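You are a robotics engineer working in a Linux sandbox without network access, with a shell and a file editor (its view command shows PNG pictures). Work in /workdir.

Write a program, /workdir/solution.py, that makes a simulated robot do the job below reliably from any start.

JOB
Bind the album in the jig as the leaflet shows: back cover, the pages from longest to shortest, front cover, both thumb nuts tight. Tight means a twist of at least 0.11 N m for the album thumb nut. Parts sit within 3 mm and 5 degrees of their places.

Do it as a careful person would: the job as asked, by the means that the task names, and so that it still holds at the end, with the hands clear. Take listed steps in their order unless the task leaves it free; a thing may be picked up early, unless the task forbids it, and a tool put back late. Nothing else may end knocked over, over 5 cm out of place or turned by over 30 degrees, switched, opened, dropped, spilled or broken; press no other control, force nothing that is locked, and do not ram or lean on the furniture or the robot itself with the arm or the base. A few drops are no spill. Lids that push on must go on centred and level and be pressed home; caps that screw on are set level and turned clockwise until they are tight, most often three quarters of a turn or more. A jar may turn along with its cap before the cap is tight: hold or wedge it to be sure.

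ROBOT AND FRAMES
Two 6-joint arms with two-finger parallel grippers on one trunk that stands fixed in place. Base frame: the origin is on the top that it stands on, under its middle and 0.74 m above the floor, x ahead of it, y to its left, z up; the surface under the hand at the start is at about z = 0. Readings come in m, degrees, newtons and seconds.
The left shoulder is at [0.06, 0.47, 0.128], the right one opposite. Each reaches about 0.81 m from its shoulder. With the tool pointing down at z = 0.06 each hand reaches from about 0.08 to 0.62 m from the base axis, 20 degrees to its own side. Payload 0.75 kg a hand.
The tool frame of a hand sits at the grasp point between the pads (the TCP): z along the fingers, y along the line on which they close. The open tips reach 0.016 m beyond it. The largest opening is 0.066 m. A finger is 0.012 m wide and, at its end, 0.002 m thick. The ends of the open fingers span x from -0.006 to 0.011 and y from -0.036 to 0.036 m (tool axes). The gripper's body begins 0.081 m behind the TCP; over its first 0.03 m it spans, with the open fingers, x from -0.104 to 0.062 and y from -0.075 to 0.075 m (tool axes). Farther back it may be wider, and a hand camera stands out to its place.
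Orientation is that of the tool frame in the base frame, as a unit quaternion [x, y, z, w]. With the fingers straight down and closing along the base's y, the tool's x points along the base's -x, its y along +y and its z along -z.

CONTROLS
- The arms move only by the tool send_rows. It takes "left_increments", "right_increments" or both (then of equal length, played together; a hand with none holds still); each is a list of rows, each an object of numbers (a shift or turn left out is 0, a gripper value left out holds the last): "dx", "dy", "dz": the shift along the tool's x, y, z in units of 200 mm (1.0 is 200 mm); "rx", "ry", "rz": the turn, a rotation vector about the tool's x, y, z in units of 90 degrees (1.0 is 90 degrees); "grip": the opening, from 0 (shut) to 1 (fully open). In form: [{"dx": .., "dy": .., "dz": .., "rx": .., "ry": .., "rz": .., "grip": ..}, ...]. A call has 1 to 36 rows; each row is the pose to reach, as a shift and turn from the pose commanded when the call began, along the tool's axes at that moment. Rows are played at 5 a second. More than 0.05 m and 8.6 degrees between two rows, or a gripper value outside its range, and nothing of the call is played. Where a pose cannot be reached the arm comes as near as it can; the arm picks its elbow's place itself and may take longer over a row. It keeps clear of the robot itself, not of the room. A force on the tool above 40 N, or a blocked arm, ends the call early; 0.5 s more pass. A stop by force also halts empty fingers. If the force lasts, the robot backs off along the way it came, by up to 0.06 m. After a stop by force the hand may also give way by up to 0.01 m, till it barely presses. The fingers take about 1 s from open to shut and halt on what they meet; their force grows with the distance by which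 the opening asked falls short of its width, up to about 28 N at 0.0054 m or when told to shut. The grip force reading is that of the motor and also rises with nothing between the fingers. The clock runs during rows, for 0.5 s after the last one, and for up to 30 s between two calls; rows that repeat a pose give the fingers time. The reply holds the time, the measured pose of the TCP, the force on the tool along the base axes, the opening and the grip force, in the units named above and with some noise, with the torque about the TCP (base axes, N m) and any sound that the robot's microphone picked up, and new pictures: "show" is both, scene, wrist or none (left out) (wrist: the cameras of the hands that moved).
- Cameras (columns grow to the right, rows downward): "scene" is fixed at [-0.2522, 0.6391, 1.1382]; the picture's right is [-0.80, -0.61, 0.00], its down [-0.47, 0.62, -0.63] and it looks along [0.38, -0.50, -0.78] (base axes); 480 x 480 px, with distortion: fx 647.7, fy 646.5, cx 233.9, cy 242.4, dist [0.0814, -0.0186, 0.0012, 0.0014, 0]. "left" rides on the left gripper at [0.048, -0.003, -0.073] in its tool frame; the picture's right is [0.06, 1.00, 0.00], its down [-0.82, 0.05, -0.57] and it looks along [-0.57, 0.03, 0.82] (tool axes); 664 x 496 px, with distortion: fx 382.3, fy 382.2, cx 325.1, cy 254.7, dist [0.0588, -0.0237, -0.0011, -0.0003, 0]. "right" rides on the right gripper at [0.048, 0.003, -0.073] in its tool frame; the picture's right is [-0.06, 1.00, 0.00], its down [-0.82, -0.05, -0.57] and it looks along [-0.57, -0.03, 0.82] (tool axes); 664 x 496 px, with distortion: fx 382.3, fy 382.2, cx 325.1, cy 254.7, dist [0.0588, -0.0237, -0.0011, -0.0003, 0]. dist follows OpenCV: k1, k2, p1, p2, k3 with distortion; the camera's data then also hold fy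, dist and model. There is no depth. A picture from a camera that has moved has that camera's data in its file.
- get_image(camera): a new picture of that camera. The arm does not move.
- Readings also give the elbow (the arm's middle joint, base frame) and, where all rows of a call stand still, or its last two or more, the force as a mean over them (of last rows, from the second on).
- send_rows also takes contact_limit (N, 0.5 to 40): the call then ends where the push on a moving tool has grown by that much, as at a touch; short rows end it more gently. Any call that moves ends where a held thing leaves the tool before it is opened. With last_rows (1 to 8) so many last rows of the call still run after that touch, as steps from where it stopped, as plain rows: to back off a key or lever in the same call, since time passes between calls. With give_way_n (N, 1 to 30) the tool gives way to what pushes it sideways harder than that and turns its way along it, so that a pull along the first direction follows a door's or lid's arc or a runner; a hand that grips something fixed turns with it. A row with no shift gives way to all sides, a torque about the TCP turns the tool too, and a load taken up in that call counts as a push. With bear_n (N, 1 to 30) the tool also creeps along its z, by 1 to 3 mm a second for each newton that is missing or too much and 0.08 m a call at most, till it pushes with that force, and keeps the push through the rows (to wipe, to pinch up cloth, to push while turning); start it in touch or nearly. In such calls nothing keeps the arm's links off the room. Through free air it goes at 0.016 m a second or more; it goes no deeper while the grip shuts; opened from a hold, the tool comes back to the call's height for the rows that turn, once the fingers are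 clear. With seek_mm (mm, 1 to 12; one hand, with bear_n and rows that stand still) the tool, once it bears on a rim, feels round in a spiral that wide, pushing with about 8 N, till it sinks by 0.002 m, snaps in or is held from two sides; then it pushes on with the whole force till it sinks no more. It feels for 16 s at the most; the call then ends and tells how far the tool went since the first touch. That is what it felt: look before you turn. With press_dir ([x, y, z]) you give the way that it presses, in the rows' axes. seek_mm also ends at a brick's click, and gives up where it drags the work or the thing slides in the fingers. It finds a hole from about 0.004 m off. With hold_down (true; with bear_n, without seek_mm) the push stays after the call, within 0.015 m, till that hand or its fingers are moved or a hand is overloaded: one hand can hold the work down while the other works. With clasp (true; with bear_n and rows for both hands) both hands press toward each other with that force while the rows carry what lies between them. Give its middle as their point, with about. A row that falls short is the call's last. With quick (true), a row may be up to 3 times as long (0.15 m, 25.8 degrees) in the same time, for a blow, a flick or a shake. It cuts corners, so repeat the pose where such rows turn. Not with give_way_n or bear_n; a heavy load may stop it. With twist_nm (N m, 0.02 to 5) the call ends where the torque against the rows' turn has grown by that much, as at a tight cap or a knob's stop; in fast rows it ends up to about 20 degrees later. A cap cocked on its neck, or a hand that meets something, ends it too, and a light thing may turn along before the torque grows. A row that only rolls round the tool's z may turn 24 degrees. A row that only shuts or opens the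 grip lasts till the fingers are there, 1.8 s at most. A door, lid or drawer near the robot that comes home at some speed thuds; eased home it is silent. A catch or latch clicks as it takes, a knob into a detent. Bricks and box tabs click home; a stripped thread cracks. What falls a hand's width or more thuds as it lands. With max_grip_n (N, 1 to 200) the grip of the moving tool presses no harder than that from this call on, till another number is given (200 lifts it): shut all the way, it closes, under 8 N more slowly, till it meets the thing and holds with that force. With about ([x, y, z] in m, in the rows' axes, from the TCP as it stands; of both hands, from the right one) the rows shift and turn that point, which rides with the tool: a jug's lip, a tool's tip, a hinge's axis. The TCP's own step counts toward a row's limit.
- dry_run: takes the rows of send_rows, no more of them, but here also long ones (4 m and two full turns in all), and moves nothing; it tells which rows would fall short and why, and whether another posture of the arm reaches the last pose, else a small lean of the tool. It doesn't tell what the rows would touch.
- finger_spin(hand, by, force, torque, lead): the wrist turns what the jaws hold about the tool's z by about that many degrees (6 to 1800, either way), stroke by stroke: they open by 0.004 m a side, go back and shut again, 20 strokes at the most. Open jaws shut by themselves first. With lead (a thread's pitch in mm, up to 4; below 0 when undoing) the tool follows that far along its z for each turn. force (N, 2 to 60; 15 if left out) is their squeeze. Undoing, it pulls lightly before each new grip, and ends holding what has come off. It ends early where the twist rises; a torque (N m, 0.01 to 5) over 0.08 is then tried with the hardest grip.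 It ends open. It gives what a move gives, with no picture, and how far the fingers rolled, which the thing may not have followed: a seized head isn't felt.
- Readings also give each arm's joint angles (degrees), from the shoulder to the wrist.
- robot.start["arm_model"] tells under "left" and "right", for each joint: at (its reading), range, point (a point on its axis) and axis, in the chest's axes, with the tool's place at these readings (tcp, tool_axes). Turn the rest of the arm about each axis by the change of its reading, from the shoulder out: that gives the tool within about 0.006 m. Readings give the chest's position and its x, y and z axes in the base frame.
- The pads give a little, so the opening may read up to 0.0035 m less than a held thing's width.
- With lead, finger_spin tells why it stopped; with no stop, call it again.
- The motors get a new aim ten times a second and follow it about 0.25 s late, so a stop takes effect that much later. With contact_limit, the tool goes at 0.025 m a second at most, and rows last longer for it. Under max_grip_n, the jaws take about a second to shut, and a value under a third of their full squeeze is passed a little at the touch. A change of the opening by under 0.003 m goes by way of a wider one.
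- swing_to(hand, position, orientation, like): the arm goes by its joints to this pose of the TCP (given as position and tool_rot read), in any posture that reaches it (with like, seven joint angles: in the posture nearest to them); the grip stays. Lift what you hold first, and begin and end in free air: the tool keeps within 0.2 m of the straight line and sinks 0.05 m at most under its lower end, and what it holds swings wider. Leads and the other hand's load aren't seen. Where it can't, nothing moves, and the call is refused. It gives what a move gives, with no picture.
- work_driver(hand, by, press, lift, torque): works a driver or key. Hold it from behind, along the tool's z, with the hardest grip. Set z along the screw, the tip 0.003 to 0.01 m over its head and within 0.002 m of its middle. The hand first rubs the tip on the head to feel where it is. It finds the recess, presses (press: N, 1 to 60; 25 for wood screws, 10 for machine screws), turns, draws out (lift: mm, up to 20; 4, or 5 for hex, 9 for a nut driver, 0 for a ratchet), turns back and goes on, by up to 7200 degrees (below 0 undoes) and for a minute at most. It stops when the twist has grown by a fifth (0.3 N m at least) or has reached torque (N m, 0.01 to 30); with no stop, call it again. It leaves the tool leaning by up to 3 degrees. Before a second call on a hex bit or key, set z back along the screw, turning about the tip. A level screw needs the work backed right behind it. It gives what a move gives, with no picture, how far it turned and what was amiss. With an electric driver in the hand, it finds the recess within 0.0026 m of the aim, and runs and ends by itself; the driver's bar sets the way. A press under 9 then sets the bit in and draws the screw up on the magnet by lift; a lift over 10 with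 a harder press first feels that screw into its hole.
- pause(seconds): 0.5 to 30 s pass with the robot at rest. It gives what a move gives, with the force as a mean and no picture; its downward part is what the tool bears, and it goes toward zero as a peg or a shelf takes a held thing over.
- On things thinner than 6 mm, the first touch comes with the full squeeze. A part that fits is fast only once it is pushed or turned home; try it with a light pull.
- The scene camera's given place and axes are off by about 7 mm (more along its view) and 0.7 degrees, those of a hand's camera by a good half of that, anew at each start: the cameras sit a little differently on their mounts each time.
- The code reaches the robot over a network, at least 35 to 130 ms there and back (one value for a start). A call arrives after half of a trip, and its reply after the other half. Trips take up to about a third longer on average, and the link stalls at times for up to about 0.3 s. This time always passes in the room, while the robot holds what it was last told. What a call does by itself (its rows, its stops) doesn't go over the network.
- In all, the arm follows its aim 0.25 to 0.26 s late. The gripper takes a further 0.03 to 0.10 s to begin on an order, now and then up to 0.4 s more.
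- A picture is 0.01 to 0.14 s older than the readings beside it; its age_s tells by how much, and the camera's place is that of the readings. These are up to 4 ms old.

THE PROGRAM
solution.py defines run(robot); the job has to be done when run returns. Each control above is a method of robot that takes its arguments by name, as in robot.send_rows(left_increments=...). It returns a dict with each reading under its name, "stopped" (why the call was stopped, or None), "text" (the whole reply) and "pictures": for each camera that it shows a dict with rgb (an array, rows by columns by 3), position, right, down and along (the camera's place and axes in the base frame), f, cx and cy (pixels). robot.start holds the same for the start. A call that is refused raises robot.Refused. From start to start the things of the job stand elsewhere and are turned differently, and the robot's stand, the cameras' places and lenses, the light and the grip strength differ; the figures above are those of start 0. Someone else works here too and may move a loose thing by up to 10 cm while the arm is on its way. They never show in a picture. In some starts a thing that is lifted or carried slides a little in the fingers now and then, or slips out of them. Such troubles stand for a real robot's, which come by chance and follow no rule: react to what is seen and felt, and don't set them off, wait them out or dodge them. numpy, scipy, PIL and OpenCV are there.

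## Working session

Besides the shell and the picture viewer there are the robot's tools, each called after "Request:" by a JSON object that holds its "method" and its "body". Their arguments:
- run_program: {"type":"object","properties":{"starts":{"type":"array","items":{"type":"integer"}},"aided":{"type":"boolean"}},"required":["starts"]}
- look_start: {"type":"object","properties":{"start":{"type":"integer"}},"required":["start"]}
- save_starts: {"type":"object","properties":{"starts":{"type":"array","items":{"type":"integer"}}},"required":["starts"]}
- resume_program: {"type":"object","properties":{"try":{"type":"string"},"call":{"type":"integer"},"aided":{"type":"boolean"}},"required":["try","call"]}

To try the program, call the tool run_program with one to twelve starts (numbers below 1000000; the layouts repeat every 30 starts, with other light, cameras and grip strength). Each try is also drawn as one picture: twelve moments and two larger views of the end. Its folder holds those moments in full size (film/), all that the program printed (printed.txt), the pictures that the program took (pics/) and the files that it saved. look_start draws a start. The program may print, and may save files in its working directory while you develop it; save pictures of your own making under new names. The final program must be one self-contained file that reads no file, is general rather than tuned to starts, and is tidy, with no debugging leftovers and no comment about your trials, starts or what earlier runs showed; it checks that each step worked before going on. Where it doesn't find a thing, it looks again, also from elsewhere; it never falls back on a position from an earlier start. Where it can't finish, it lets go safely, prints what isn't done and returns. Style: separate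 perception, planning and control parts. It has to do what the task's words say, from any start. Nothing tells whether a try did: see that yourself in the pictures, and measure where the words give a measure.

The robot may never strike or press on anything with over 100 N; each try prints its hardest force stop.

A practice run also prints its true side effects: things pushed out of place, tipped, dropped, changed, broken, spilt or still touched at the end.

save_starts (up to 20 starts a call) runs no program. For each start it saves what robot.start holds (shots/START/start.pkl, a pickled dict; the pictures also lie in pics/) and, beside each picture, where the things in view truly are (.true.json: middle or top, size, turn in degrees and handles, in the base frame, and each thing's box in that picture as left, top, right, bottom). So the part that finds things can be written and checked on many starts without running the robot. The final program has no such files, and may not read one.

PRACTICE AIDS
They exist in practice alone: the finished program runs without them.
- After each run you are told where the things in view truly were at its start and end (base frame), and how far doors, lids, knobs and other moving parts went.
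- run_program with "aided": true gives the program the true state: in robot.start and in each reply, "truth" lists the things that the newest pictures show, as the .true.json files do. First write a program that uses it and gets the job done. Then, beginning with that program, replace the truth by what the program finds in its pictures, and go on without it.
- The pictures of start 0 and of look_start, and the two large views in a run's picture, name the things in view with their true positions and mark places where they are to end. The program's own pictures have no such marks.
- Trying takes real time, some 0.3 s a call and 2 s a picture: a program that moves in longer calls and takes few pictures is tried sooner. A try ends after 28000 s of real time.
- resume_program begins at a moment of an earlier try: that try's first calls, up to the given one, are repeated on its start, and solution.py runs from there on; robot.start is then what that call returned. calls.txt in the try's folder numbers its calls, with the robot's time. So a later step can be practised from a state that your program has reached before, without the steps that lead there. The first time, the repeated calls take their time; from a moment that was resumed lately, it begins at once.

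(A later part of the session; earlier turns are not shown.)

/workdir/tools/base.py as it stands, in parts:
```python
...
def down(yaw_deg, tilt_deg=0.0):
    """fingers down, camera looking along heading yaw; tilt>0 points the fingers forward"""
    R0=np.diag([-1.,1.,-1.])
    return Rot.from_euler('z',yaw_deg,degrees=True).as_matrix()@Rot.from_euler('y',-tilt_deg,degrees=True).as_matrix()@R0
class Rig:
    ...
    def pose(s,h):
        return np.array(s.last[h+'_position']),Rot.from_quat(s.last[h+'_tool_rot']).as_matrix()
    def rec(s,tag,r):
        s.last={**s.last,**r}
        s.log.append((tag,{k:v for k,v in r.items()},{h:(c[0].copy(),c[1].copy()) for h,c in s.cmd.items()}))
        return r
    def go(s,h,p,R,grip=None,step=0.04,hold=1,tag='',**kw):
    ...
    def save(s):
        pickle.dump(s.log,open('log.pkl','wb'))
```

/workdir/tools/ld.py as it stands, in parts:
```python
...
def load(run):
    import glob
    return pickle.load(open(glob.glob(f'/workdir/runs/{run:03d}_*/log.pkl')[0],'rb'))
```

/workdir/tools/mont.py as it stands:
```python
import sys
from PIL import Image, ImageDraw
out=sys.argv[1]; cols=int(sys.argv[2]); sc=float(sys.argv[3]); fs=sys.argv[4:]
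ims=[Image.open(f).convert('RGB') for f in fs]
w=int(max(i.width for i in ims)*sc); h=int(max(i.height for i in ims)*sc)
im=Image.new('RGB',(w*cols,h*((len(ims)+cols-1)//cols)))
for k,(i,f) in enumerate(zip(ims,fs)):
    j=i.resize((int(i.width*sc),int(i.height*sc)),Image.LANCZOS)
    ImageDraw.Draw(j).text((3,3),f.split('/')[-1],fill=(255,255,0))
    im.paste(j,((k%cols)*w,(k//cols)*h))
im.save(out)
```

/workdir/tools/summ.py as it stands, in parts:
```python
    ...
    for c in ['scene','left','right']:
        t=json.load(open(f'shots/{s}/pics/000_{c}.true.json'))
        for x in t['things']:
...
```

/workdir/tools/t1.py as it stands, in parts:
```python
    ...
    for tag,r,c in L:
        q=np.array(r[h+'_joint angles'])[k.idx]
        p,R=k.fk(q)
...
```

View /workdir/view/m.png

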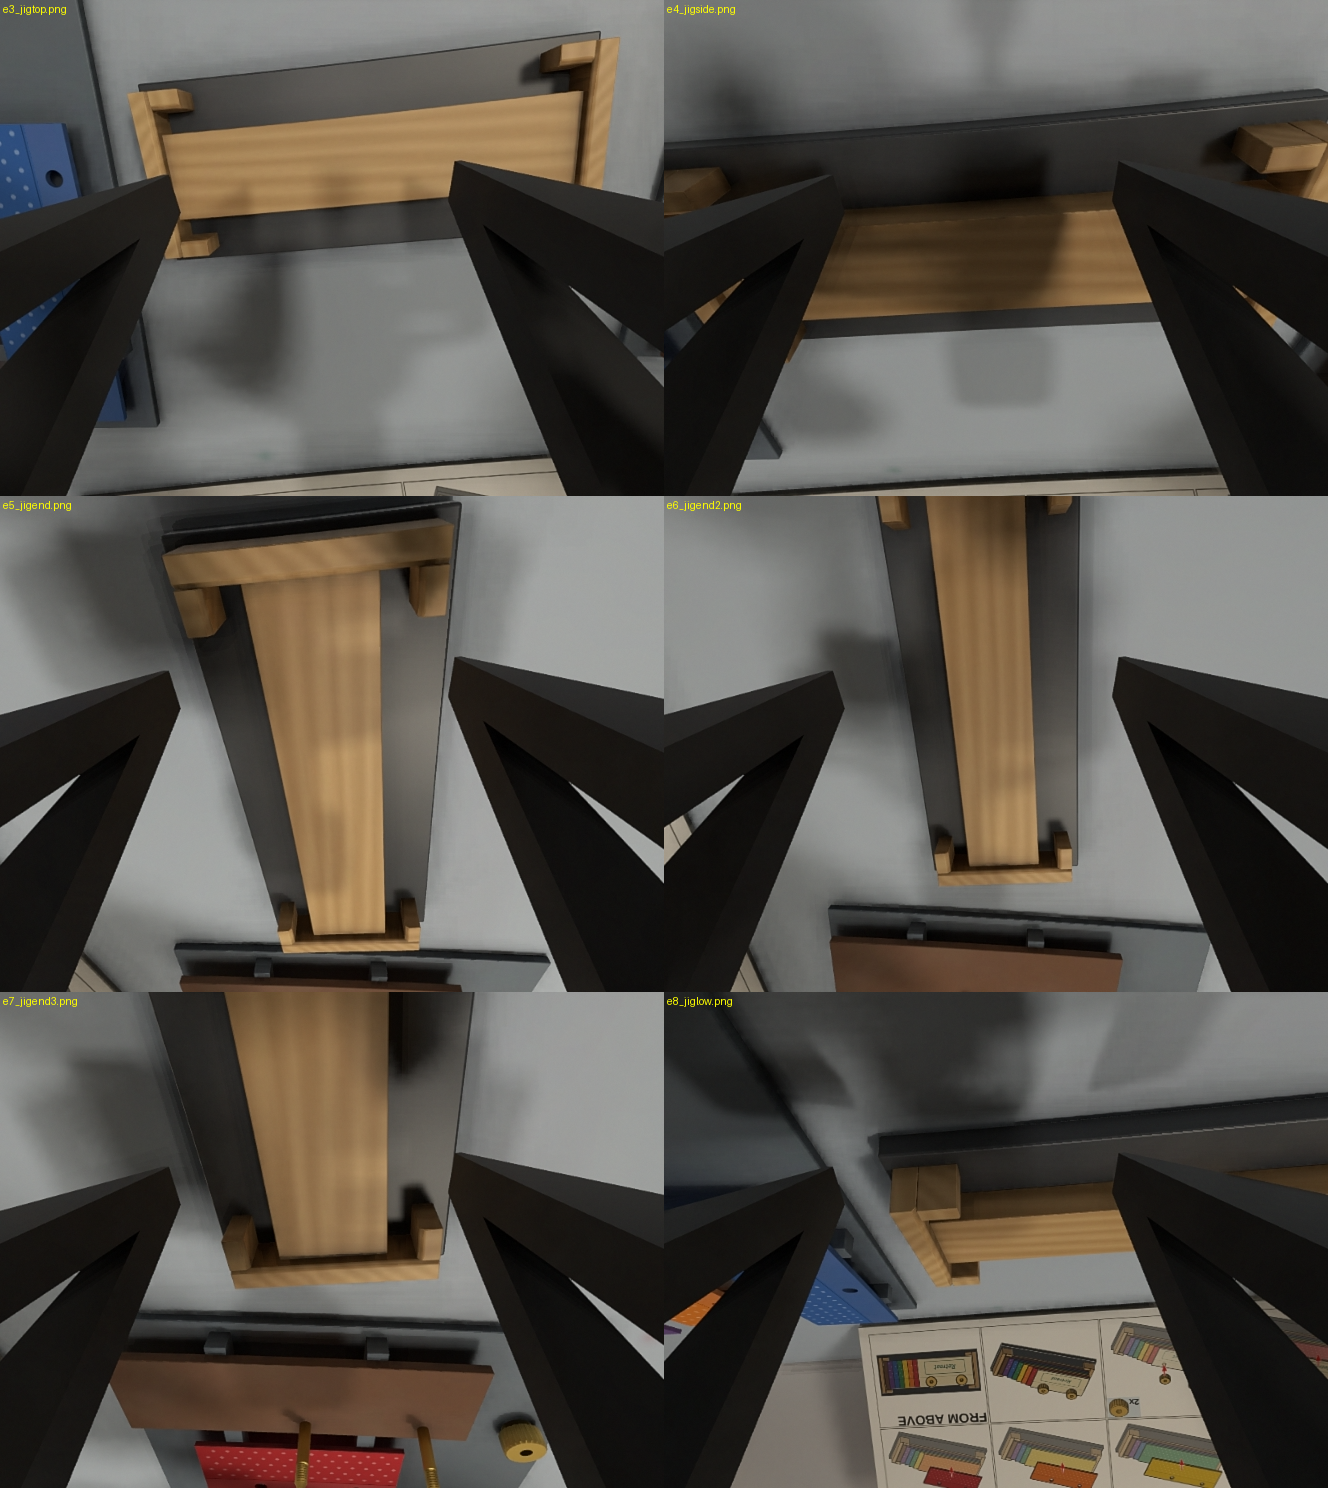

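View /workdir/view/a.png

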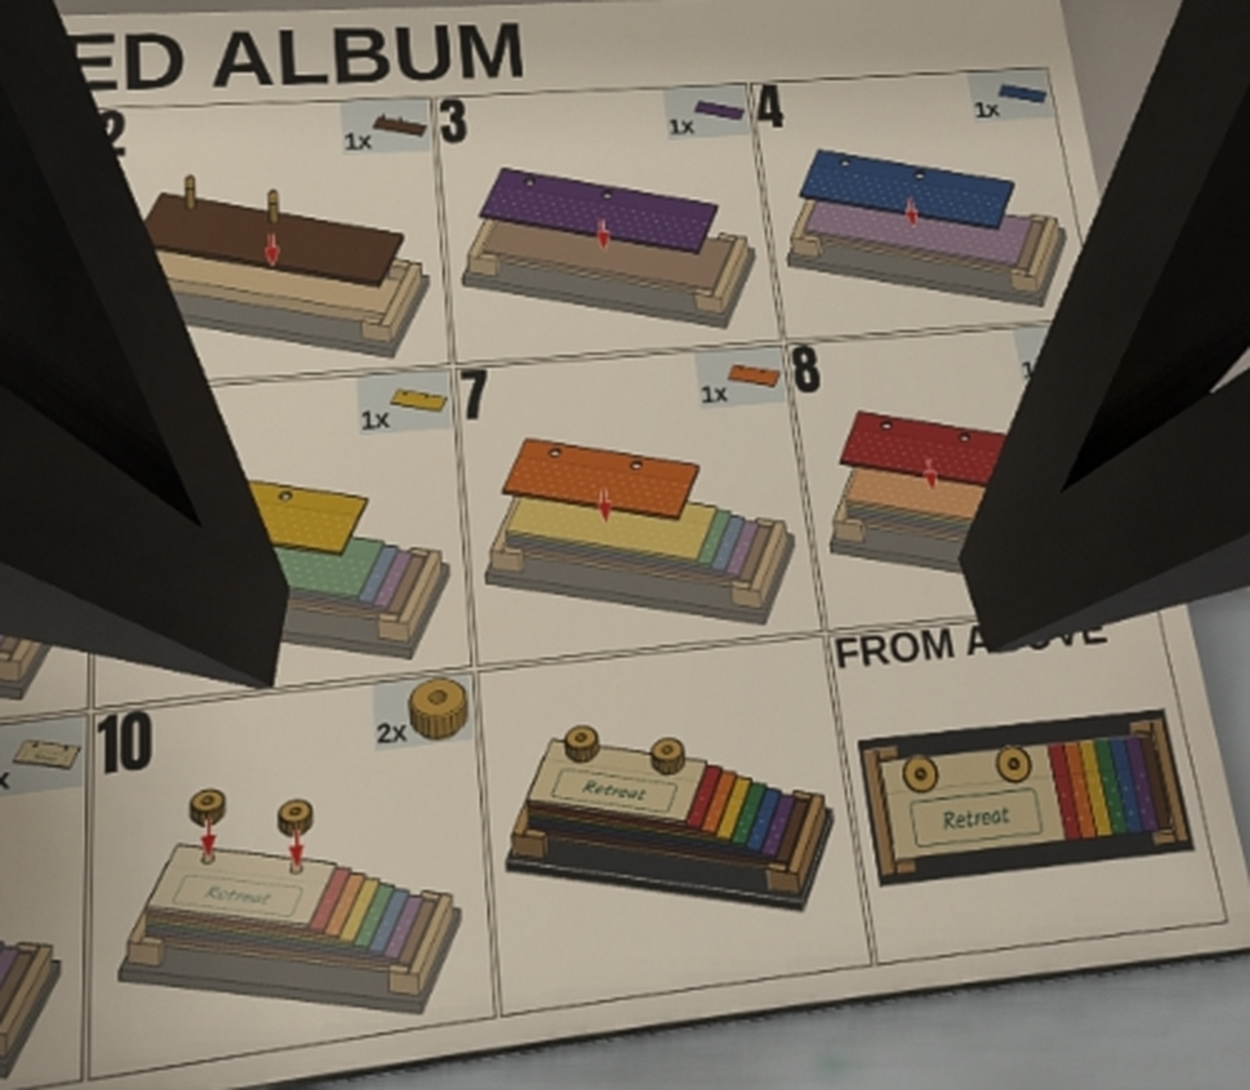

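```bash
cd /workdir; python3 tools/mont.py view/m.png 2 1 view/e10_* view/e11_* view/e12_* view/e13_*
```

```text
(no output)
```

View /workdir/view/m.png

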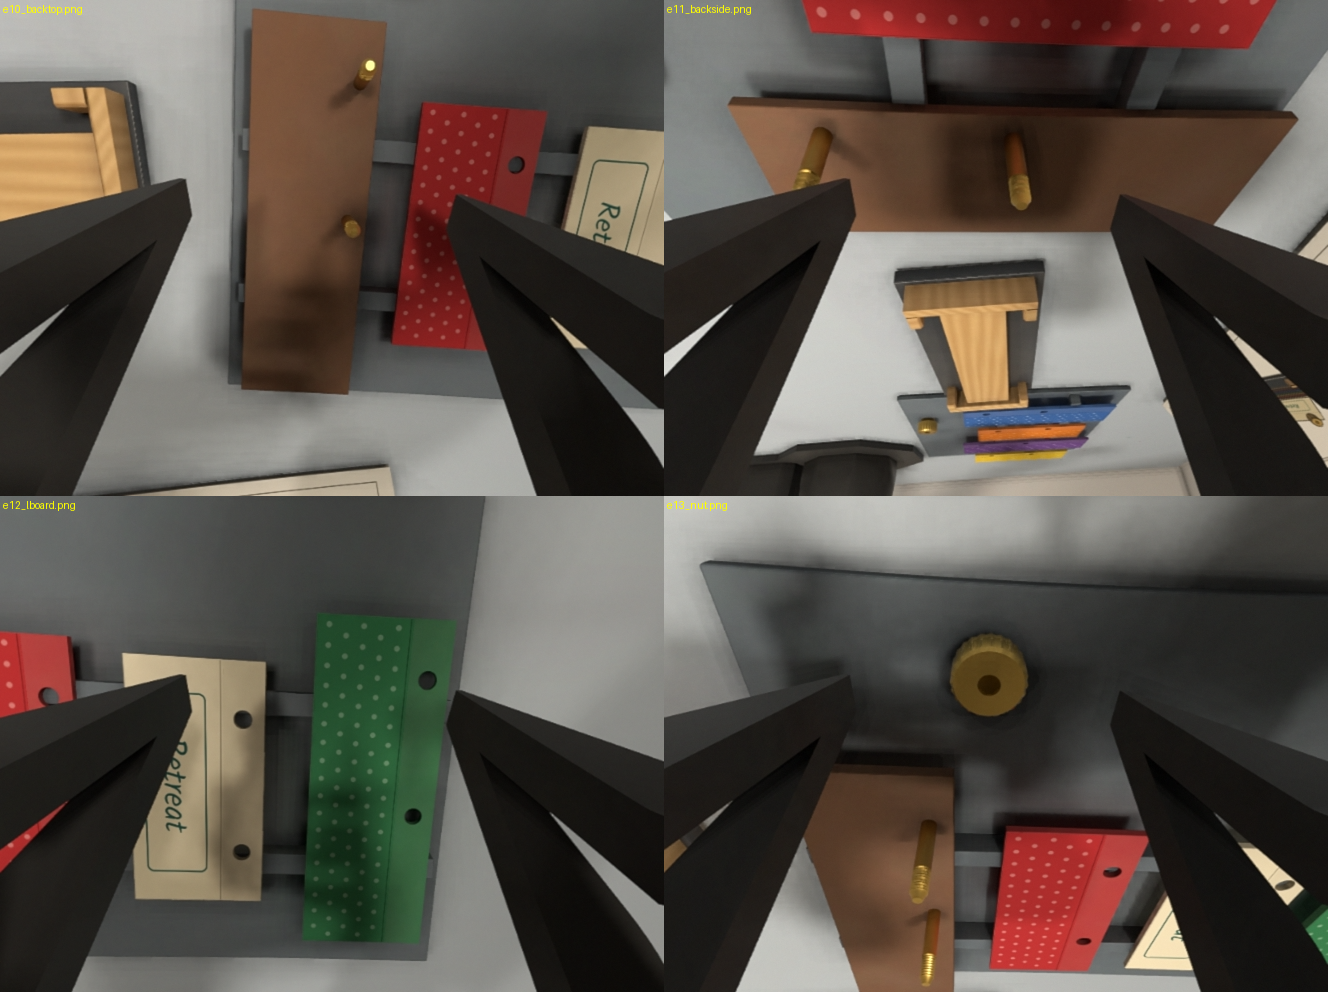

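```bash
cd /workdir; python3 - <<'E'
from PIL import Image
def c(f,b,s=5): 
    i=Image.open('/workdir/view/'+f).crop(b); return i.resize((i.width*s,i.height*s),Image.BICUBIC)
ims=[c('e11_backside.png',(310,100,400,220),4),c('e13_nut.png',(220,310,310,430),4),c('e13_nut.png',(280,120,370,240),4),c('e12_lboard.png',(380,100,470,220),4),
 c('e5_jigend.png',(380,10,470,130),4),c('e8_jiglow.png',(210,130,300,250),4),c('e7_jigend3.png',(205,200,295,320),4),c('e10_backtop.png',(310,10,400,130),4)]
im=Image.new('RGB',(360*4,480*2))
for k,i in enumerate(ims): im.paste(i,((k%4)*360,(k//4)*480))
im.save('/workdir/view/m.png')
E
```

```text
(no output)
```

View /workdir/view/m.png

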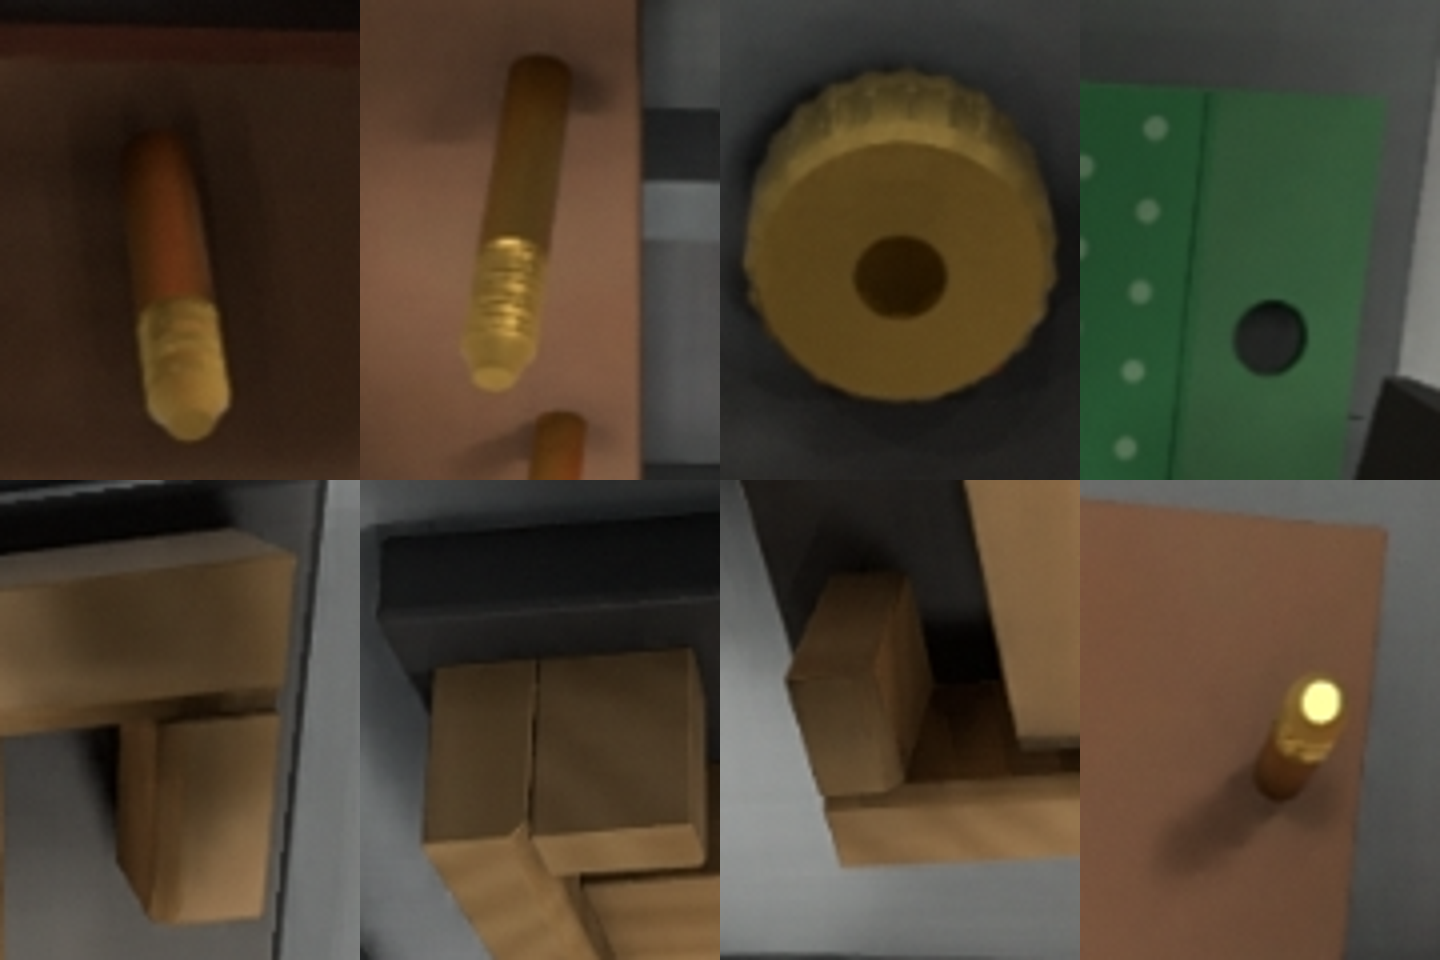

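```bash
cd /workdir; cat > tools/ex1.py <<'E'
def run(robot):
    g=Rig(robot)
    rng=np.random.default_rng(1)
    T={t['name']:t for t in robot.start['truth']}
    for h,n in (('right','second album board'),('left','first album board')):
        b=np.array(T[n]['centre']); b[0]+=0.024; b[2]=0
        for dx,dy,z,yaw,tilt in [(0,0,.16,0,-20),(0,0,.12,0,0),(-0.04,0.04,.1,0,0),(-0.04,-0.04,.1,0,0),(0,0,.12,0,20),(0,0,.12,45,0),(0,0,.12,90,0),(0,0,.12,45,0),(0,0,.12,-45,0),(0,0,.12,-90,0),(-0.02,0,.09,0,0)]:
            g.go(h,b+[dx,dy,z],down(yaw,tilt),show='wrist',tag='big')
        p=b+[-0.02,0,.09]
        for d in [(4,0,0),(8,0,0),(12,0,0),(8,0,0),(4,0,0),(0,0,0),(0,4,0),(0,8,0),(0,12,0),(0,4,0),(0,0,0),(0,0,8),(0,0,16),(0,0,8),(0,0,0)]:
            g.go(h,p+np.array(d)/1000,down(0,0),show='wrist',tag='small')
    g.save()
E
cat tools/base.py tools/ex1.py > solution.py
cat > tools/vis0.py <<'E'
import numpy as np, cv2
from scipy.spatial.transform import Rotation as Rot
from scipy.optimize import least_squares
def pose(R=np.eye(3),p=(0,0,0)):
    T=np.eye(4);T[:3,:3]=R;T[:3,3]=p;return T
def delta(v): return pose(Rot.from_rotvec(v[3:]).as_matrix(),v[:3])
def flat(x,y,z,yaw): return pose(Rot.from_euler('z',yaw,degrees=True).as_matrix(),(x,y,z))
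inv=np.linalg.inv
def tf(T,X): return np.asarray(X)@T[:3,:3].T+T[:3,3]
class View:
    def __init__(s,pic):
        s.K=np.array([[pic['f'],0,pic['cx']],[0,pic['fy'],pic['cy']],[0,0,1]])
        s.rgb=cv2.undistort(pic['rgb'],s.K,np.array(pic['dist']))
        s.img=s.rgb.astype(np.float32)
        s.T=pose(Rot.from_matrix(np.array([pic['right'],pic['down'],pic['along']]).T).as_matrix(),pic['position'])
    def proj(s,Xc):
        u=Xc@s.K.T
        return u[...,:2]/u[...,2:]
    def sample(s,uv):
        uv=uv.astype(np.float32)
        return cv2.remap(s.img,uv[...,0],uv[...,1],cv2.INTER_LINEAR)
def chroma(c):
    return c/(c.sum(-1,keepdims=True)+12)
def page_edges(L,eye,hx=(0.024,0.084),hy=0.018,hr=0.004,holes=True):
    # frame: middle of top face
    P=[];N=[];W=0.028;t=0.003;kind=[]
    for n,h,half in (((1,0),L/2,W),((-1,0),L/2,W),((0,1),W,L/2),((0,-1),W,L/2)):
        n=np.array(n+(0,),float);tg=np.array([-n[1],n[0],0])
        z=-t if eye@n>h else 0
        for a in np.linspace(-half+0.003,half-0.003,int(half/0.002)):
            P.append(n*h+tg*a+[0,0,z]);N.append(n);kind.append(0)
    if holes:
      for k,x in enumerate(hx):
        c=np.array([-L/2+x,hy,0])
        for a in np.arange(16)*np.pi/8:
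            n=-np.array([np.cos(a),np.sin(a),0]);p=c-n*hr
            e=(eye-p);e/=np.linalg.norm(e[:2])
            if abs(e@n)<0.5 and np.linalg.norm((eye-p)[:2])>0.3*eye[2]: continue
            P.append(p+[0,0,-t if e@n>0 else 0]);N.append(n);kind.append(1+k)
    return np.array(P),np.array(N),np.array(kind)
def find_edges(v,Tco,P,N,col,w):
    Tg=np.cross(N,[0,0,1.])
    uv=v.proj(tf(Tco,P));t=v.proj(tf(Tco,P+1e-4*Tg))-uv;t/=np.linalg.norm(t,axis=1)[:,None]
    n=np.c_[-t[:,1],t[:,0]];n*=np.sign(((v.proj(tf(Tco,P+1e-4*N))-uv)*n).sum(1))[:,None]
    s=np.arange(-w-3,w+3.01,0.5)
    pr=sum(v.sample(uv[:,None]+n[:,None]*s[None,:,None]+t[:,None]*k) for k in(-1,0,1))/3
    c=chroma(pr); c0=chroma(np.array(col,float)); 
    g=np.ones(3)/3; d=c0-c0.mean(); 
    m=np.clip(((c-c.mean(-1,keepdims=True))@d)/(d@d),0,0.7)/0.7
    m*=np.linalg.norm(c-c.mean(-1,keepdims=True)-((c-c.mean(-1,keepdims=True))@d)[...,None]*d/(d@d),axis=-1)<0.08
    cs=np.cumsum(np.c_[np.zeros(len(m)),m],1); k=6
    i=np.arange(k,len(s)-k)
    sc=((cs[:,i]-cs[:,i-k])-(cs[:,i+k+1]-cs[:,i+1]))/k
    j=i[np.argmax(sc-0.003*np.abs(s[i]),1)]; q=sc.max(1)
    gr=np.zeros(m.shape);gr[:,1:-1]=np.linalg.norm(pr[:,2:]-pr[:,:-2],axis=-1)
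    idx=j[:,None]+np.arange(-3,4); G=np.take_along_axis(gr,idx,1)**3
    off=(G*s[idx]).sum(1)/(G.sum(1)+1e-9)
    out=np.take_along_axis(pr.max(-1),np.minimum(j+6,len(s)-1)[:,None],1)[:,0]
    H,Wd=v.img.shape[:2]
    e=uv+n*off[:,None]
    ok=(q>0.5)&(e[:,0]>8)&(e[:,0]<Wd-8)&(e[:,1]>8)&(e[:,1]<H-8)
    return e,n,ok
E
```

```text
(no output)
```

Request:
{"method": "run_program", "body": {"starts": [19,2], "aided": true}}

```text
start 19: the program ran to its end; ended at 73 s after 52 calls; force stops 0; side effects: none; picture: runs/006_start19/film.png
truly, at the start (base frame, m): binding jig middle [0.285, -0.08, 0.013], turned -90.0 degrees; album back cover middle [0.31, 0.097, 0.034], turned -6.0 degrees; album page middle [0.324, -0.398, 0.018], turned -4.0 degrees; album page middle [0.334, -0.246, 0.018], turned -4.0 degrees; album page middle [0.335, 0.323, 0.018], turned -6.0 degrees; album page middle [0.319, -0.473, 0.018], turned -4.0 degrees; album page middle [0.329, -0.322, 0.018], turned -4.0 degrees; album page middle [0.318, 0.172, 0.018], turned -6.0 degrees; album front cover middle [0.326, 0.248, 0.018], turned -6.0 degrees; album thumb nut middle [0.193, 0.148, 0.013], turned -96.0 degrees; album thumb nut middle [0.21, -0.276, 0.013], turned -94.0 degrees; second album board middle [0.302, -0.358, 0.008], turned -94.0 degrees; album leaflet middle [0.567, -0.065, 0.133], turned -87.0 degrees; first album board middle [0.297, 0.213, 0.008], turned -96.0 degrees
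truly, at the end (base frame, m): binding jig middle [0.285, -0.08, 0.013], turned -90.0 degrees; album back cover middle [0.31, 0.097, 0.034], turned -6.0 degrees; album page middle [0.324, -0.398, 0.018], turned -4.0 degrees; album page middle [0.334, -0.246, 0.018], turned -4.0 degrees; album page middle [0.335, 0.323, 0.018], turned -6.0 degrees; album page middle [0.319, -0.473, 0.018], turned -4.0 degrees; album page middle [0.329, -0.322, 0.018], turned -4.0 degrees; album page middle [0.318, 0.172, 0.018], turned -6.0 degrees; album front cover middle [0.326, 0.248, 0.018], turned -6.0 degrees; album thumb nut middle [0.193, 0.148, 0.013], turned -96.0 degrees; album thumb nut middle [0.21, -0.276, 0.013], turned -94.0 degrees; second album board middle [0.302, -0.358, 0.008], turned -94.0 degrees; first album board middle [0.297, 0.213, 0.008], turned -96.0 degrees; album leaflet middle [0.567, -0.065, 0.133], turned -87.0 degrees
.5, 0.9] gap 0.066 None
big left t 39.6 err mm [ 1.7 -1.6 -0.6] rot [-0.34  0.34  0.11] F [6.6, -5.5, 1.3] gap 0.066 None
big left t 40.8 err mm [ 2.4 -2.   1.3] rot [-0.46  0.23  0.11] F [4.1, -4.8, 0.1] gap 0.066 None
big left t 42.1 err mm [-3.4  5.1  1.4] rot [-0.34  0.    0.23] F [-4.1, 5.6, -0.7] gap 0.066 None
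big left t 43.5 err mm [-1.5 -0.1 -0.6] rot [-0.11  0.42 -0.02] F [3.5, -5.8, 1.3] gap 0.066 None
big left t 45.6 err mm [-4.4  0.9  1. ] rot [-0.27 -0.24 -0.48] F [-5.2, 4.8, -1.2] gap 0.066 None
big left t 47.6 err mm [-3.1  0.8  1.4] rot [-0.49  0.   -0.49] F [-4.2, 4.1, -0.7] gap 0.066 None
big left t 49.6 err mm [-2.5  0.3  1.4] rot [-0.51  0.04  0.18] F [-1.5, 0.9, -0.4] gap 0.066 None
big left t 52.7 err mm [-2.3  0.8  1.4] rot [-0.36  0.03  0.48] F [-3.9, 2.1, -1.1] gap 0.066 None
big left t 54.7 err mm [-1.5  0.9  1.5] rot [-0.49 -0.16  0.65] F [-1.5, 1.9, 0.1] gap 0.066 None
big left t 58.0 err mm [1.6 1.4 0.9] rot [-0.8  -0.11  0.  ] F [3.7, -1.8, 1.1] gap 0.066 None
small left t 58.9 err mm [-3.4  1.9  0.2] rot [-0.46 -0.11  0.11] F [-3.2, 3.5, -0.8] gap 0.066 None
small left t 59.9 err mm [-4.8  1.5  1.8] rot [-0.46 -0.23  0.  ] F [-4.7, 4.5, -0.8] gap 0.066 None
small left t 60.9 err mm [-4.   2.2  2. ] rot [-0.46 -0.23  0.  ] F [-4.5, 4.1, -1.1] gap 0.066 None
small left t 61.9 err mm [0.2 2.1 2. ] rot [-0.46 -0.23  0.  ] F [2.3, -1.3, 0.8] gap 0.066 None
small left t 62.8 err mm [0.7 0.6 0.4] rot [-0.46 -0.23  0.  ] F [4.2, -3.4, 0.3] gap 0.066 None
small left t 63.8 err mm [ 1.5 -0.4 -0.3] rot [-0.46 -0.11  0.11] F [5.2, -5.2, -1.1] gap 0.066 None
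small left t 64.8 err mm [-0.4 -2.2 -0.3] rot [-0.34  0.    0.11] F [3.9, -5.0, -0.5] gap 0.066 None
small left t 65.8 err mm [-1.1 -2.7 -0.7] rot [-0.34  0.    0.  ] F [4.0, -5.9, -0.3] gap 0.066 None
small left t 66.7 err mm [-1.5 -2.5 -0.8] rot [-0.34  0.   -0.11] F [3.8, -4.7, 0.5] gap 0.066 None
small left t 67.7 err mm [-1.5  3.3  0.8] rot [-0.46 -0.23  0.11] F [-3.5, 5.3, -0.7] gap 0.066 None
small left t 68.7 err mm [-1.8  3.8  0.3] rot [-0.46 -0.23  0.11] F [-2.7, 5.0, -0.3] gap 0.066 None
small left t 69.7 err mm [-2.1  3.2 -2.6] rot [0.11 0.34 0.11] F [-0.4, 1.7, -3.7] gap 0.066 None
small left t 70.6 err mm [-2.2  3.1 -5.2] rot [0.34 0.46 0.11] F [0.7, 0.8, -4.1] gap 0.066 None
small left t 71.6 err mm [0.5 0.2 2.1] rot [-0.57 -0.34  0.11] F [3.6, -2.7, 1.4] gap 0.066 None
small left t 72.5 err mm [ 1.3 -0.7  5.2] rot [-1.03 -0.69  0.11] F [1.3, -0.6, 3.2] gap 0.066 None

start 2: the program ran to its end; ended at 76 s after 52 calls; force stops 0; side effects: none; picture: runs/006_start2/film.png
truly, at the start (base frame, m): binding jig middle [0.335, 0.07, 0.013], turned -90.0 degrees; album back cover middle [0.355, 0.242, 0.034], turned -3.0 degrees; album page middle [0.376, -0.266, 0.018], turned -3.0 degrees; album page middle [0.385, -0.114, 0.018], turned -3.0 degrees; album page middle [0.368, 0.47, 0.018], turned -3.0 degrees; album page middle [0.371, -0.342, 0.018], turned -3.0 degrees; album page middle [0.381, -0.19, 0.018], turned -3.0 degrees; album page middle [0.359, 0.318, 0.018], turned -3.0 degrees; album front cover middle [0.363, 0.394, 0.018], turned -3.0 degrees; album thumb nut middle [0.235, 0.287, 0.013], turned -93.0 degrees; album thumb nut middle [0.261, -0.145, 0.013], turned -93.0 degrees; first album board middle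 [0.336, 0.358, 0.008], turned -93.0 degrees; second album board middle [0.353, -0.227, 0.008], turned -93.0 degrees; album leaflet middle [0.627, 0.058, 0.133], turned -92.0 degrees
truly, at the end (base frame, m): binding jig middle [0.335, 0.07, 0.013], turned -90.0 degrees; album back cover middle [0.355, 0.242, 0.034], turned -3.0 degrees; album page middle [0.376, -0.266, 0.018], turned -3.0 degrees; album page middle [0.385, -0.114, 0.018], turned -3.0 degrees; album page middle [0.368, 0.47, 0.018], turned -3.0 degrees; album page middle [0.371, -0.342, 0.018], turned -3.0 degrees; album page middle [0.381, -0.19, 0.018], turned -3.0 degrees; album page middle [0.359, 0.318, 0.018], turned -3.0 degrees; album front cover middle [0.363, 0.394, 0.018], turned -3.0 degrees; album thumb nut middle [0.235, 0.287, 0.013], turned -93.0 degrees; album thumb nut middle [0.261, -0.145, 0.013], turned -93.0 degrees; second album board middle [0.353, -0.227, 0.008], turned -93.0 degrees; first album board middle [0.336, 0.358, 0.008], turned -93.0 degrees; album leaflet middle [0.627, 0.058, 0.133], turned -92.0 degrees
41.8 err mm [ 1.4  0.7 -0.9] rot [-0.46  0.23  0.11] F [7.3, -0.9, 0.8] gap 0.0659 None
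big left t 43.0 err mm [-0.1 -3.3  0.4] rot [-0.46  0.11 -0.23] F [6.0, -2.7, 0.1] gap 0.0659 None
big left t 44.3 err mm [-2.1  2.1  0. ] rot [-0.46 -0.11 -0.11] F [-5.9, 4.0, -1.7] gap 0.0659 None
big left t 45.7 err mm [-0.9 -2.2 -0.8] rot [-0.39  0.19 -0.42] F [5.7, -3.7, 0.7] gap 0.0659 None
big left t 47.9 err mm [-2.7 -0.8 -1. ] rot [-0.26  0.02 -0.59] F [-4.4, 0.9, -1.4] gap 0.0659 None
big left t 49.9 err mm [-2.7 -1.2 -0.6] rot [-0.4   0.24 -0.4 ] F [-3.9, 1.3, -0.4] gap 0.0659 None
big left t 52.0 err mm [-2.5 -1.3 -0.5] rot [-0.45  0.19  0.18] F [-5.6, 1.5, -0.9] gap 0.0659 None
big left t 55.2 err mm [-1.1 -1.4 -0.3] rot [-0.41 -0.08  0.08] F [-1.8, 0.5, -0.5] gap 0.0659 None
big left t 57.2 err mm [-1.  -1.4 -0.2] rot [-0.32 -0.    0.08] F [-1.3, 0.1, -1.5] gap 0.0659 None
big left t 60.4 err mm [ 1.8 -0.3 -0.8] rot [-0.34  0.23  0.11] F [6.2, -1.7, 0.7] gap 0.0659 None
small left t 61.5 err mm [-2.2 -0.3 -0.9] rot [-0.34  0.23  0.11] F [-3.6, 1.9, -1.5] gap 0.0659 None
small left t 62.5 err mm [-3.  -1.4 -0.9] rot [-0.34  0.23  0.  ] F [-5.5, 0.4, -1.3] gap 0.0659 None
small left t 63.5 err mm [-3.2 -2.5 -0.2] rot [-0.34  0.11 -0.11] F [-5.4, 1.2, -1.9] gap 0.0659 None
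small left t 64.6 err mm [ 0.8 -2.5 -0.1] rot [-0.34  0.11 -0.11] F [1.8, -1.5, 0.3] gap 0.0659 None
small left t 65.6 err mm [ 1.4 -1.3 -2.3] rot [-0.34  0.46 -0.11] F [6.1, -1.7, 0.7] gap 0.0659 None
small left t 66.7 err mm [ 1.6 -0.9 -1.9] rot [-0.23  0.46  0.11] F [6.5, -2.4, 0.3] gap 0.0659 None
small left t 67.8 err mm [ 0.9 -3.2 -1.4] rot [-0.34  0.34 -0.11] F [5.2, -2.5, -1.2] gap 0.0659 None
small left t 68.8 err mm [ 0.9 -3.8 -1.3] rot [-0.34  0.34 -0.11] F [5.0, -3.0, -1.2] gap 0.0659 None
small left t 69.8 err mm [ 0.1 -3.7 -0.9] rot [-0.34  0.34  0.  ] F [5.5, -3.8, -0.4] gap 0.0659 None
small left t 70.9 err mm [-1.2  0.8 -0.9] rot [-0.34  0.34  0.11] F [1.2, -0.2, 0.0] gap 0.0659 None
small left t 72.0 err mm [-2.3  1.2 -0.9] rot [-0.34  0.34  0.11] F [-4.4, 2.7, -1.5] gap 0.0659 None
small left t 73.0 err mm [-3.2  1.6 -5.1] rot [0.   0.92 0.11] F [1.3, 1.0, -5.0] gap 0.0659 None
small left t 74.1 err mm [-3.3  1.2 -4.7] rot [0.   0.92 0.11] F [0.6, 1.3, -3.5] gap 0.0659 None
small left t 75.2 err mm [ 0.7 -0.2  3. ] rot [-0.46 -0.23  0.11] F [-0.5, 0.4, 1.9] gap 0.0659 None
small left t 76.2 err mm [ 2.4 -0.9  4.6] rot [-0.57 -0.46  0.11] F [1.6, 0.0, 3.9] gap 0.0659 None
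```

```bash
cd /workdir; cat > tools/cal1.py <<'E'
import sys; sys.path.insert(0,'/workdir/tools')
from vis0 import *
import pickle,json
COL={168:(105,55,130),158:(40,85,150),148:(35,100,50),138:(190,150,30),128:(205,105,30),118:(160,30,35),108:(175,155,120),176:(115,72,50)}
def board_items(truth,name):
    b=[t for t in truth if t['name']==name][0]
    it=[t for t in truth if ('page' in t['name'] or 'cover' in t['name']) and np.linalg.norm(np.subtract(t['centre'],b['centre']))<0.14]
    it.sort(key=lambda t:t['centre'][1])
    C=np.array([t['centre'][:2] for t in it]); m=C.mean(0); d=np.linalg.svd(C-m)[2][0]; d*=np.sign(d[1])
    yaw=np.degrees(np.arctan2(-d[0],d[1]))
    return [(int(round(t['size'][0]*1000)),flat(*(m+d*0.076*(k-1.5)),0.019,yaw)) for k,t in enumerate(it)]
def fitcam(v,items,T0):
    T=T0.copy()
    for w in (45,45,30,20,12,6,3,3):
        data=[]
        for L,To in items:
            Tco=inv(T)@To
            P,N,kind=page_edges(L/1000,inv(Tco)[:3,3],holes=(L!=176 and w<7))
            ok=tf(Tco,P)[:,2]>0.02;P,N,kind=P[ok],N[ok],kind[ok]
            if len(P)==0: continue
            e,n,ok=find_edges(v,Tco,P,N,COL[L],w)
            data.append((tf(To,P[ok]),e[ok],n[ok],kind[ok],np.full(ok.sum(),L),N[ok]))
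        X,e,n,kind,Ls,N=[np.concatenate(a) for a in zip(*data)]
        def res(x):
            r=((v.proj(tf(inv(T@delta(x)),X))-e)*n).sum(1)
            d=inv(T0)@T@delta(x)
            return np.r_[r,d[:3,3]/0.01*(w/3),Rot.from_matrix(d[:3,:3]).as_rotvec()/0.1]
        r=least_squares(res,np.zeros(6),loss='cauchy',f_scale=max(0.4,w/8),x_scale=[1,1,1,5,5,5])
        T=T@delta(r.x)
    return T,r.fun[:-6],kind,Ls,N,e
if __name__=='__main__':
  out={}
  for run in sys.argv[1:]:
    L=pickle.load(open(f'runs/{run}/log.pkl','rb')); s=run.split('start')[1]
    truth={}
    for c in ['scene','left','right']:
        for t in json.load(open(f'shots/{s}/pics/000_{c}.true.json'))['things']: truth[t['name'],tuple(t['centre'])]=t
    truth=list(truth.values()); prev={}; rec=[]
    for i,(tag,r,c) in enumerate(L):
        for h,p in r['pictures'].items():
            v=View(p); items=board_items(truth,'second album board' if h=='right' else 'first album board')
            T,res,kind,Ls,N,e=fitcam(v,items,v.T@prev.get(h,np.eye(4)) if tag=='small' else v.T)
            prev[h]=inv(v.T)@T
            Tt=pose(Rot.from_quat(r[h+'_tool_rot']).as_matrix(),r[h+'_position'])
            M=inv(Tt)@v.T; Ttrue=T@inv(M)
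            q=np.array(r[h+'_joint angles'])[[0,1,3,4,5,6]]
            rec.append((h,tag,q,Tt,Ttrue,np.median(abs(res)),(abs(res)<1).sum(),v.T,T))
            print(i,h[0],tag[0],'%.2f %d'%rec[-1][5:7],'dp',np.round((Ttrue[:3,3]-Tt[:3,3])*1000,1),'dR',np.round(Rot.from_matrix(Ttrue[:3,:3]@Tt[:3,:3].T).as_rotvec(degrees=True),1),np.round(q).astype(int) if tag=='big' else '')
    pickle.dump(rec,open(f'runs/{run}/cal.pkl','wb'))
E
python3 tools/cal1.py 006_start19
```

```text
0 r b 0.28 319 dp [ 3.2  4.9 -5.4] dR [-1.  -1.  -1.6] [ 19   1 104   6  94  18]
1 r b 0.37 164 dp [ 5.3  5.8 -2.9] dR [-0.5 -0.7 -1.7] [ 23  -8 121   0  68  23]
2 r b 0.34 189 dp [ 4.8  6.1 -2.9] dR [-0.4 -1.  -1.7] [ 33 -10 126   0  64  33]
3 r b 0.17 226 dp [ 4.9  5.  -2.9] dR [-0.3 -1.1 -1.7] [ 18 -17 133   0  63  18]
4 r b 0.18 162 dp [5.8 6.1 0. ] dR [ 0.5 -1.  -1.6] [ 30 -20 134 -13  49  37]
5 r b 0.13 184 dp [ 1.7  7.7 -3.1] dR [-0.  -1.2 -1.8] [ 23 -10 122   0  67 -22]
6 r b 0.18 200 dp [-2.6  7.1 -2.8] dR [ 0.2 -1.2 -1.7] [ 23 -10 122   0  68 -67]
7 r b 0.12 180 dp [ 1.5  7.8 -3.1] dR [ 0.  -1.2 -1.7] [ 23 -10 122   0  68 -22]
8 r b 0.23 206 dp [ 6.2  1.  -2.9] dR [-0.2 -0.5 -1.8] [ 23 -10 122   0  68  67]
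9 r b 0.18 205 dp [ 3.4 -2.4 -2.8] dR [ 0.1 -0.4 -1.7] [ 23 -10 122   0  67 113]
10 r b 0.36 159 dp [ 4.9  5.9 -3. ] dR [-0.6 -1.  -1.8] [ 24 -10 128   0  61  25]
11 r s 0.37 161 dp [ 4.9  6.  -3.1] dR [-0.5 -1.  -1.8] 
12 r s 0.32 151 dp [ 5.2  6.  -3. ] dR [-0.6 -1.  -1.8] 
13 r s 0.28 142 dp [ 5.2  5.9 -3.2] dR [-0.6 -1.  -1.8] 
14 r s 0.24 141 dp [ 5.2  5.9 -3.1] dR [-0.6 -1.  -1.8] 
15 r s 0.30 146 dp [ 5.1  6.  -3. ] dR [-0.6 -1.  -1.7] 
16 r s 0.34 156 dp [ 4.9  5.9 -3.1] dR [-0.6 -1.  -1.8] 
17 r s 0.33 165 dp [ 5.6  6.2 -3.3] dR [-0.7 -0.9 -1.8] 
18 r s 0.34 170 dp [ 5.5  6.2 -3.3] dR [-0.6 -0.9 -1.8] 
19 r s 0.42 166 dp [ 5.7  6.2 -3.5] dR [-0.6 -0.9 -1.7] 
20 r s 0.35 164 dp [ 5.3  6.5 -3.4] dR [-0.6 -1.  -1.8] 
21 r s 0.35 157 dp [ 5.4  6.4 -3.1] dR [-0.6 -1.  -1.7] 
22 r s 0.35 169 dp [ 4.8  5.9 -3.2] dR [-0.6 -1.1 -1.7] 
23 r s 0.34 179 dp [ 5.4  6.  -3.3] dR [-0.6 -0.9 -1.8] 
24 r s 0.33 167 dp [ 4.9  6.2 -2.9] dR [-0.6 -1.  -1.8] 
25 r s 0.34 160 dp [ 5.4  6.3 -3.1] dR [-0.6 -1.  -1.8] 
26 l b 0.35 292 dp [-0.3  2.1 -7.4] dR [ 1.6 -3.1 -4.9] [38 13 89 12 94 37]
27 l b 0.21 152 dp [ 3.2  0.5 -4.2] dR [ 2.3 -2.5 -5.7] [ 44   5 105   1  70  44]
28 l b 0.32 193 dp [ 2.6  1.4 -3.8] dR [ 2.  -2.8 -6.2] [ 44  -3 119   1  64  44]
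29 l b 0.33 187 dp [ 2.5 -0.7 -5. ] dR [ 2.2 -3.  -6.1] [ 53   6 108   0  66  53]
30 l b 0.35 134 dp [ 3.8 -4.3 -0.8] dR [ 3.2 -2.3 -6.1] [ 53  -2 116 -19  55  62]
31 l b 0.18 185 dp [ 2.3 -0.2 -4. ] dR [ 2.  -2.7 -5.8] [ 45   4 106   0  70  89]
32 l b 0.22 190 dp [ 2.5 -1.3 -4.1] dR [ 1.9 -2.9 -5.9] [ 45   4 106   0  70 134]
33 l b 0.17 184 dp [ 2.1 -0.3 -4.2] dR [ 2.  -2.7 -5.8] [ 45   4 106   0  70  90]
34 l b 0.38 191 dp [ 5.3  1.4 -3.8] dR [ 2.3 -2.1 -6.2] [ 44   4 106   0  70   0]
35 l b 0.40 184 dp [ 4.7 -0.1 -3.8] dR [ 2.9 -3.1 -5.8] [ 44   4 106   0  70 -45]
36 l b 0.24 146 dp [ 2.2  0.6 -4.1] dR [ 1.9 -2.8 -6.2] [ 46   4 112   0  63  46]
37 l s 0.22 140 dp [ 2.4  0.7 -4.1] dR [ 1.9 -2.8 -6.2] 
38 l s 0.25 145 dp [ 2.5  0.9 -3.9] dR [ 1.9 -2.8 -6.2] 
39 l s 0.26 132 dp [ 1.9  0.8 -4. ] dR [ 1.9 -2.9 -6.1] 
40 l s 0.21 128 dp [ 2.2  0.8 -4. ] dR [ 1.8 -2.8 -6.2] 
41 l s 0.23 135 dp [ 2.2  0.7 -4. ] dR [ 1.9 -2.8 -6.2] 
42 l s 0.23 141 dp [ 2.3  0.8 -3.9] dR [ 1.9 -2.8 -6.2] 
43 l s 0.20 142 dp [ 2.3  0.6 -3.7] dR [ 1.9 -2.8 -6.2] 
44 l s 0.24 148 dp [ 2.3  0.7 -3.9] dR [ 1.9 -2.8 -6.2] 
45 l s 0.31 156 dp [ 2.5  1.  -4.1] dR [ 1.8 -2.8 -6.3] 
46 l s 0.23 150 dp [ 2.5  0.6 -4.1] dR [ 1.9 -2.8 -6.2] 
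47 l s 0.24 150 dp [ 2.4  0.6 -4.2] dR [ 1.9 -2.8 -6.2] 
48 l s 0.23 157 dp [ 2.3  0.9 -4. ] dR [ 1.9 -2.8 -6.1] 
49 l s 0.21 163 dp [ 2.5  0.9 -3.9] dR [ 1.9 -2.9 -6.1] 
50 l s 0.22 152 dp [ 2.3  0.6 -3.8] dR [ 2.  -2.8 -6.1] 
51 l s 0.21 147 dp [ 2.2  0.4 -4. ] dR [ 1.9 -2.9 -6.1] 
```

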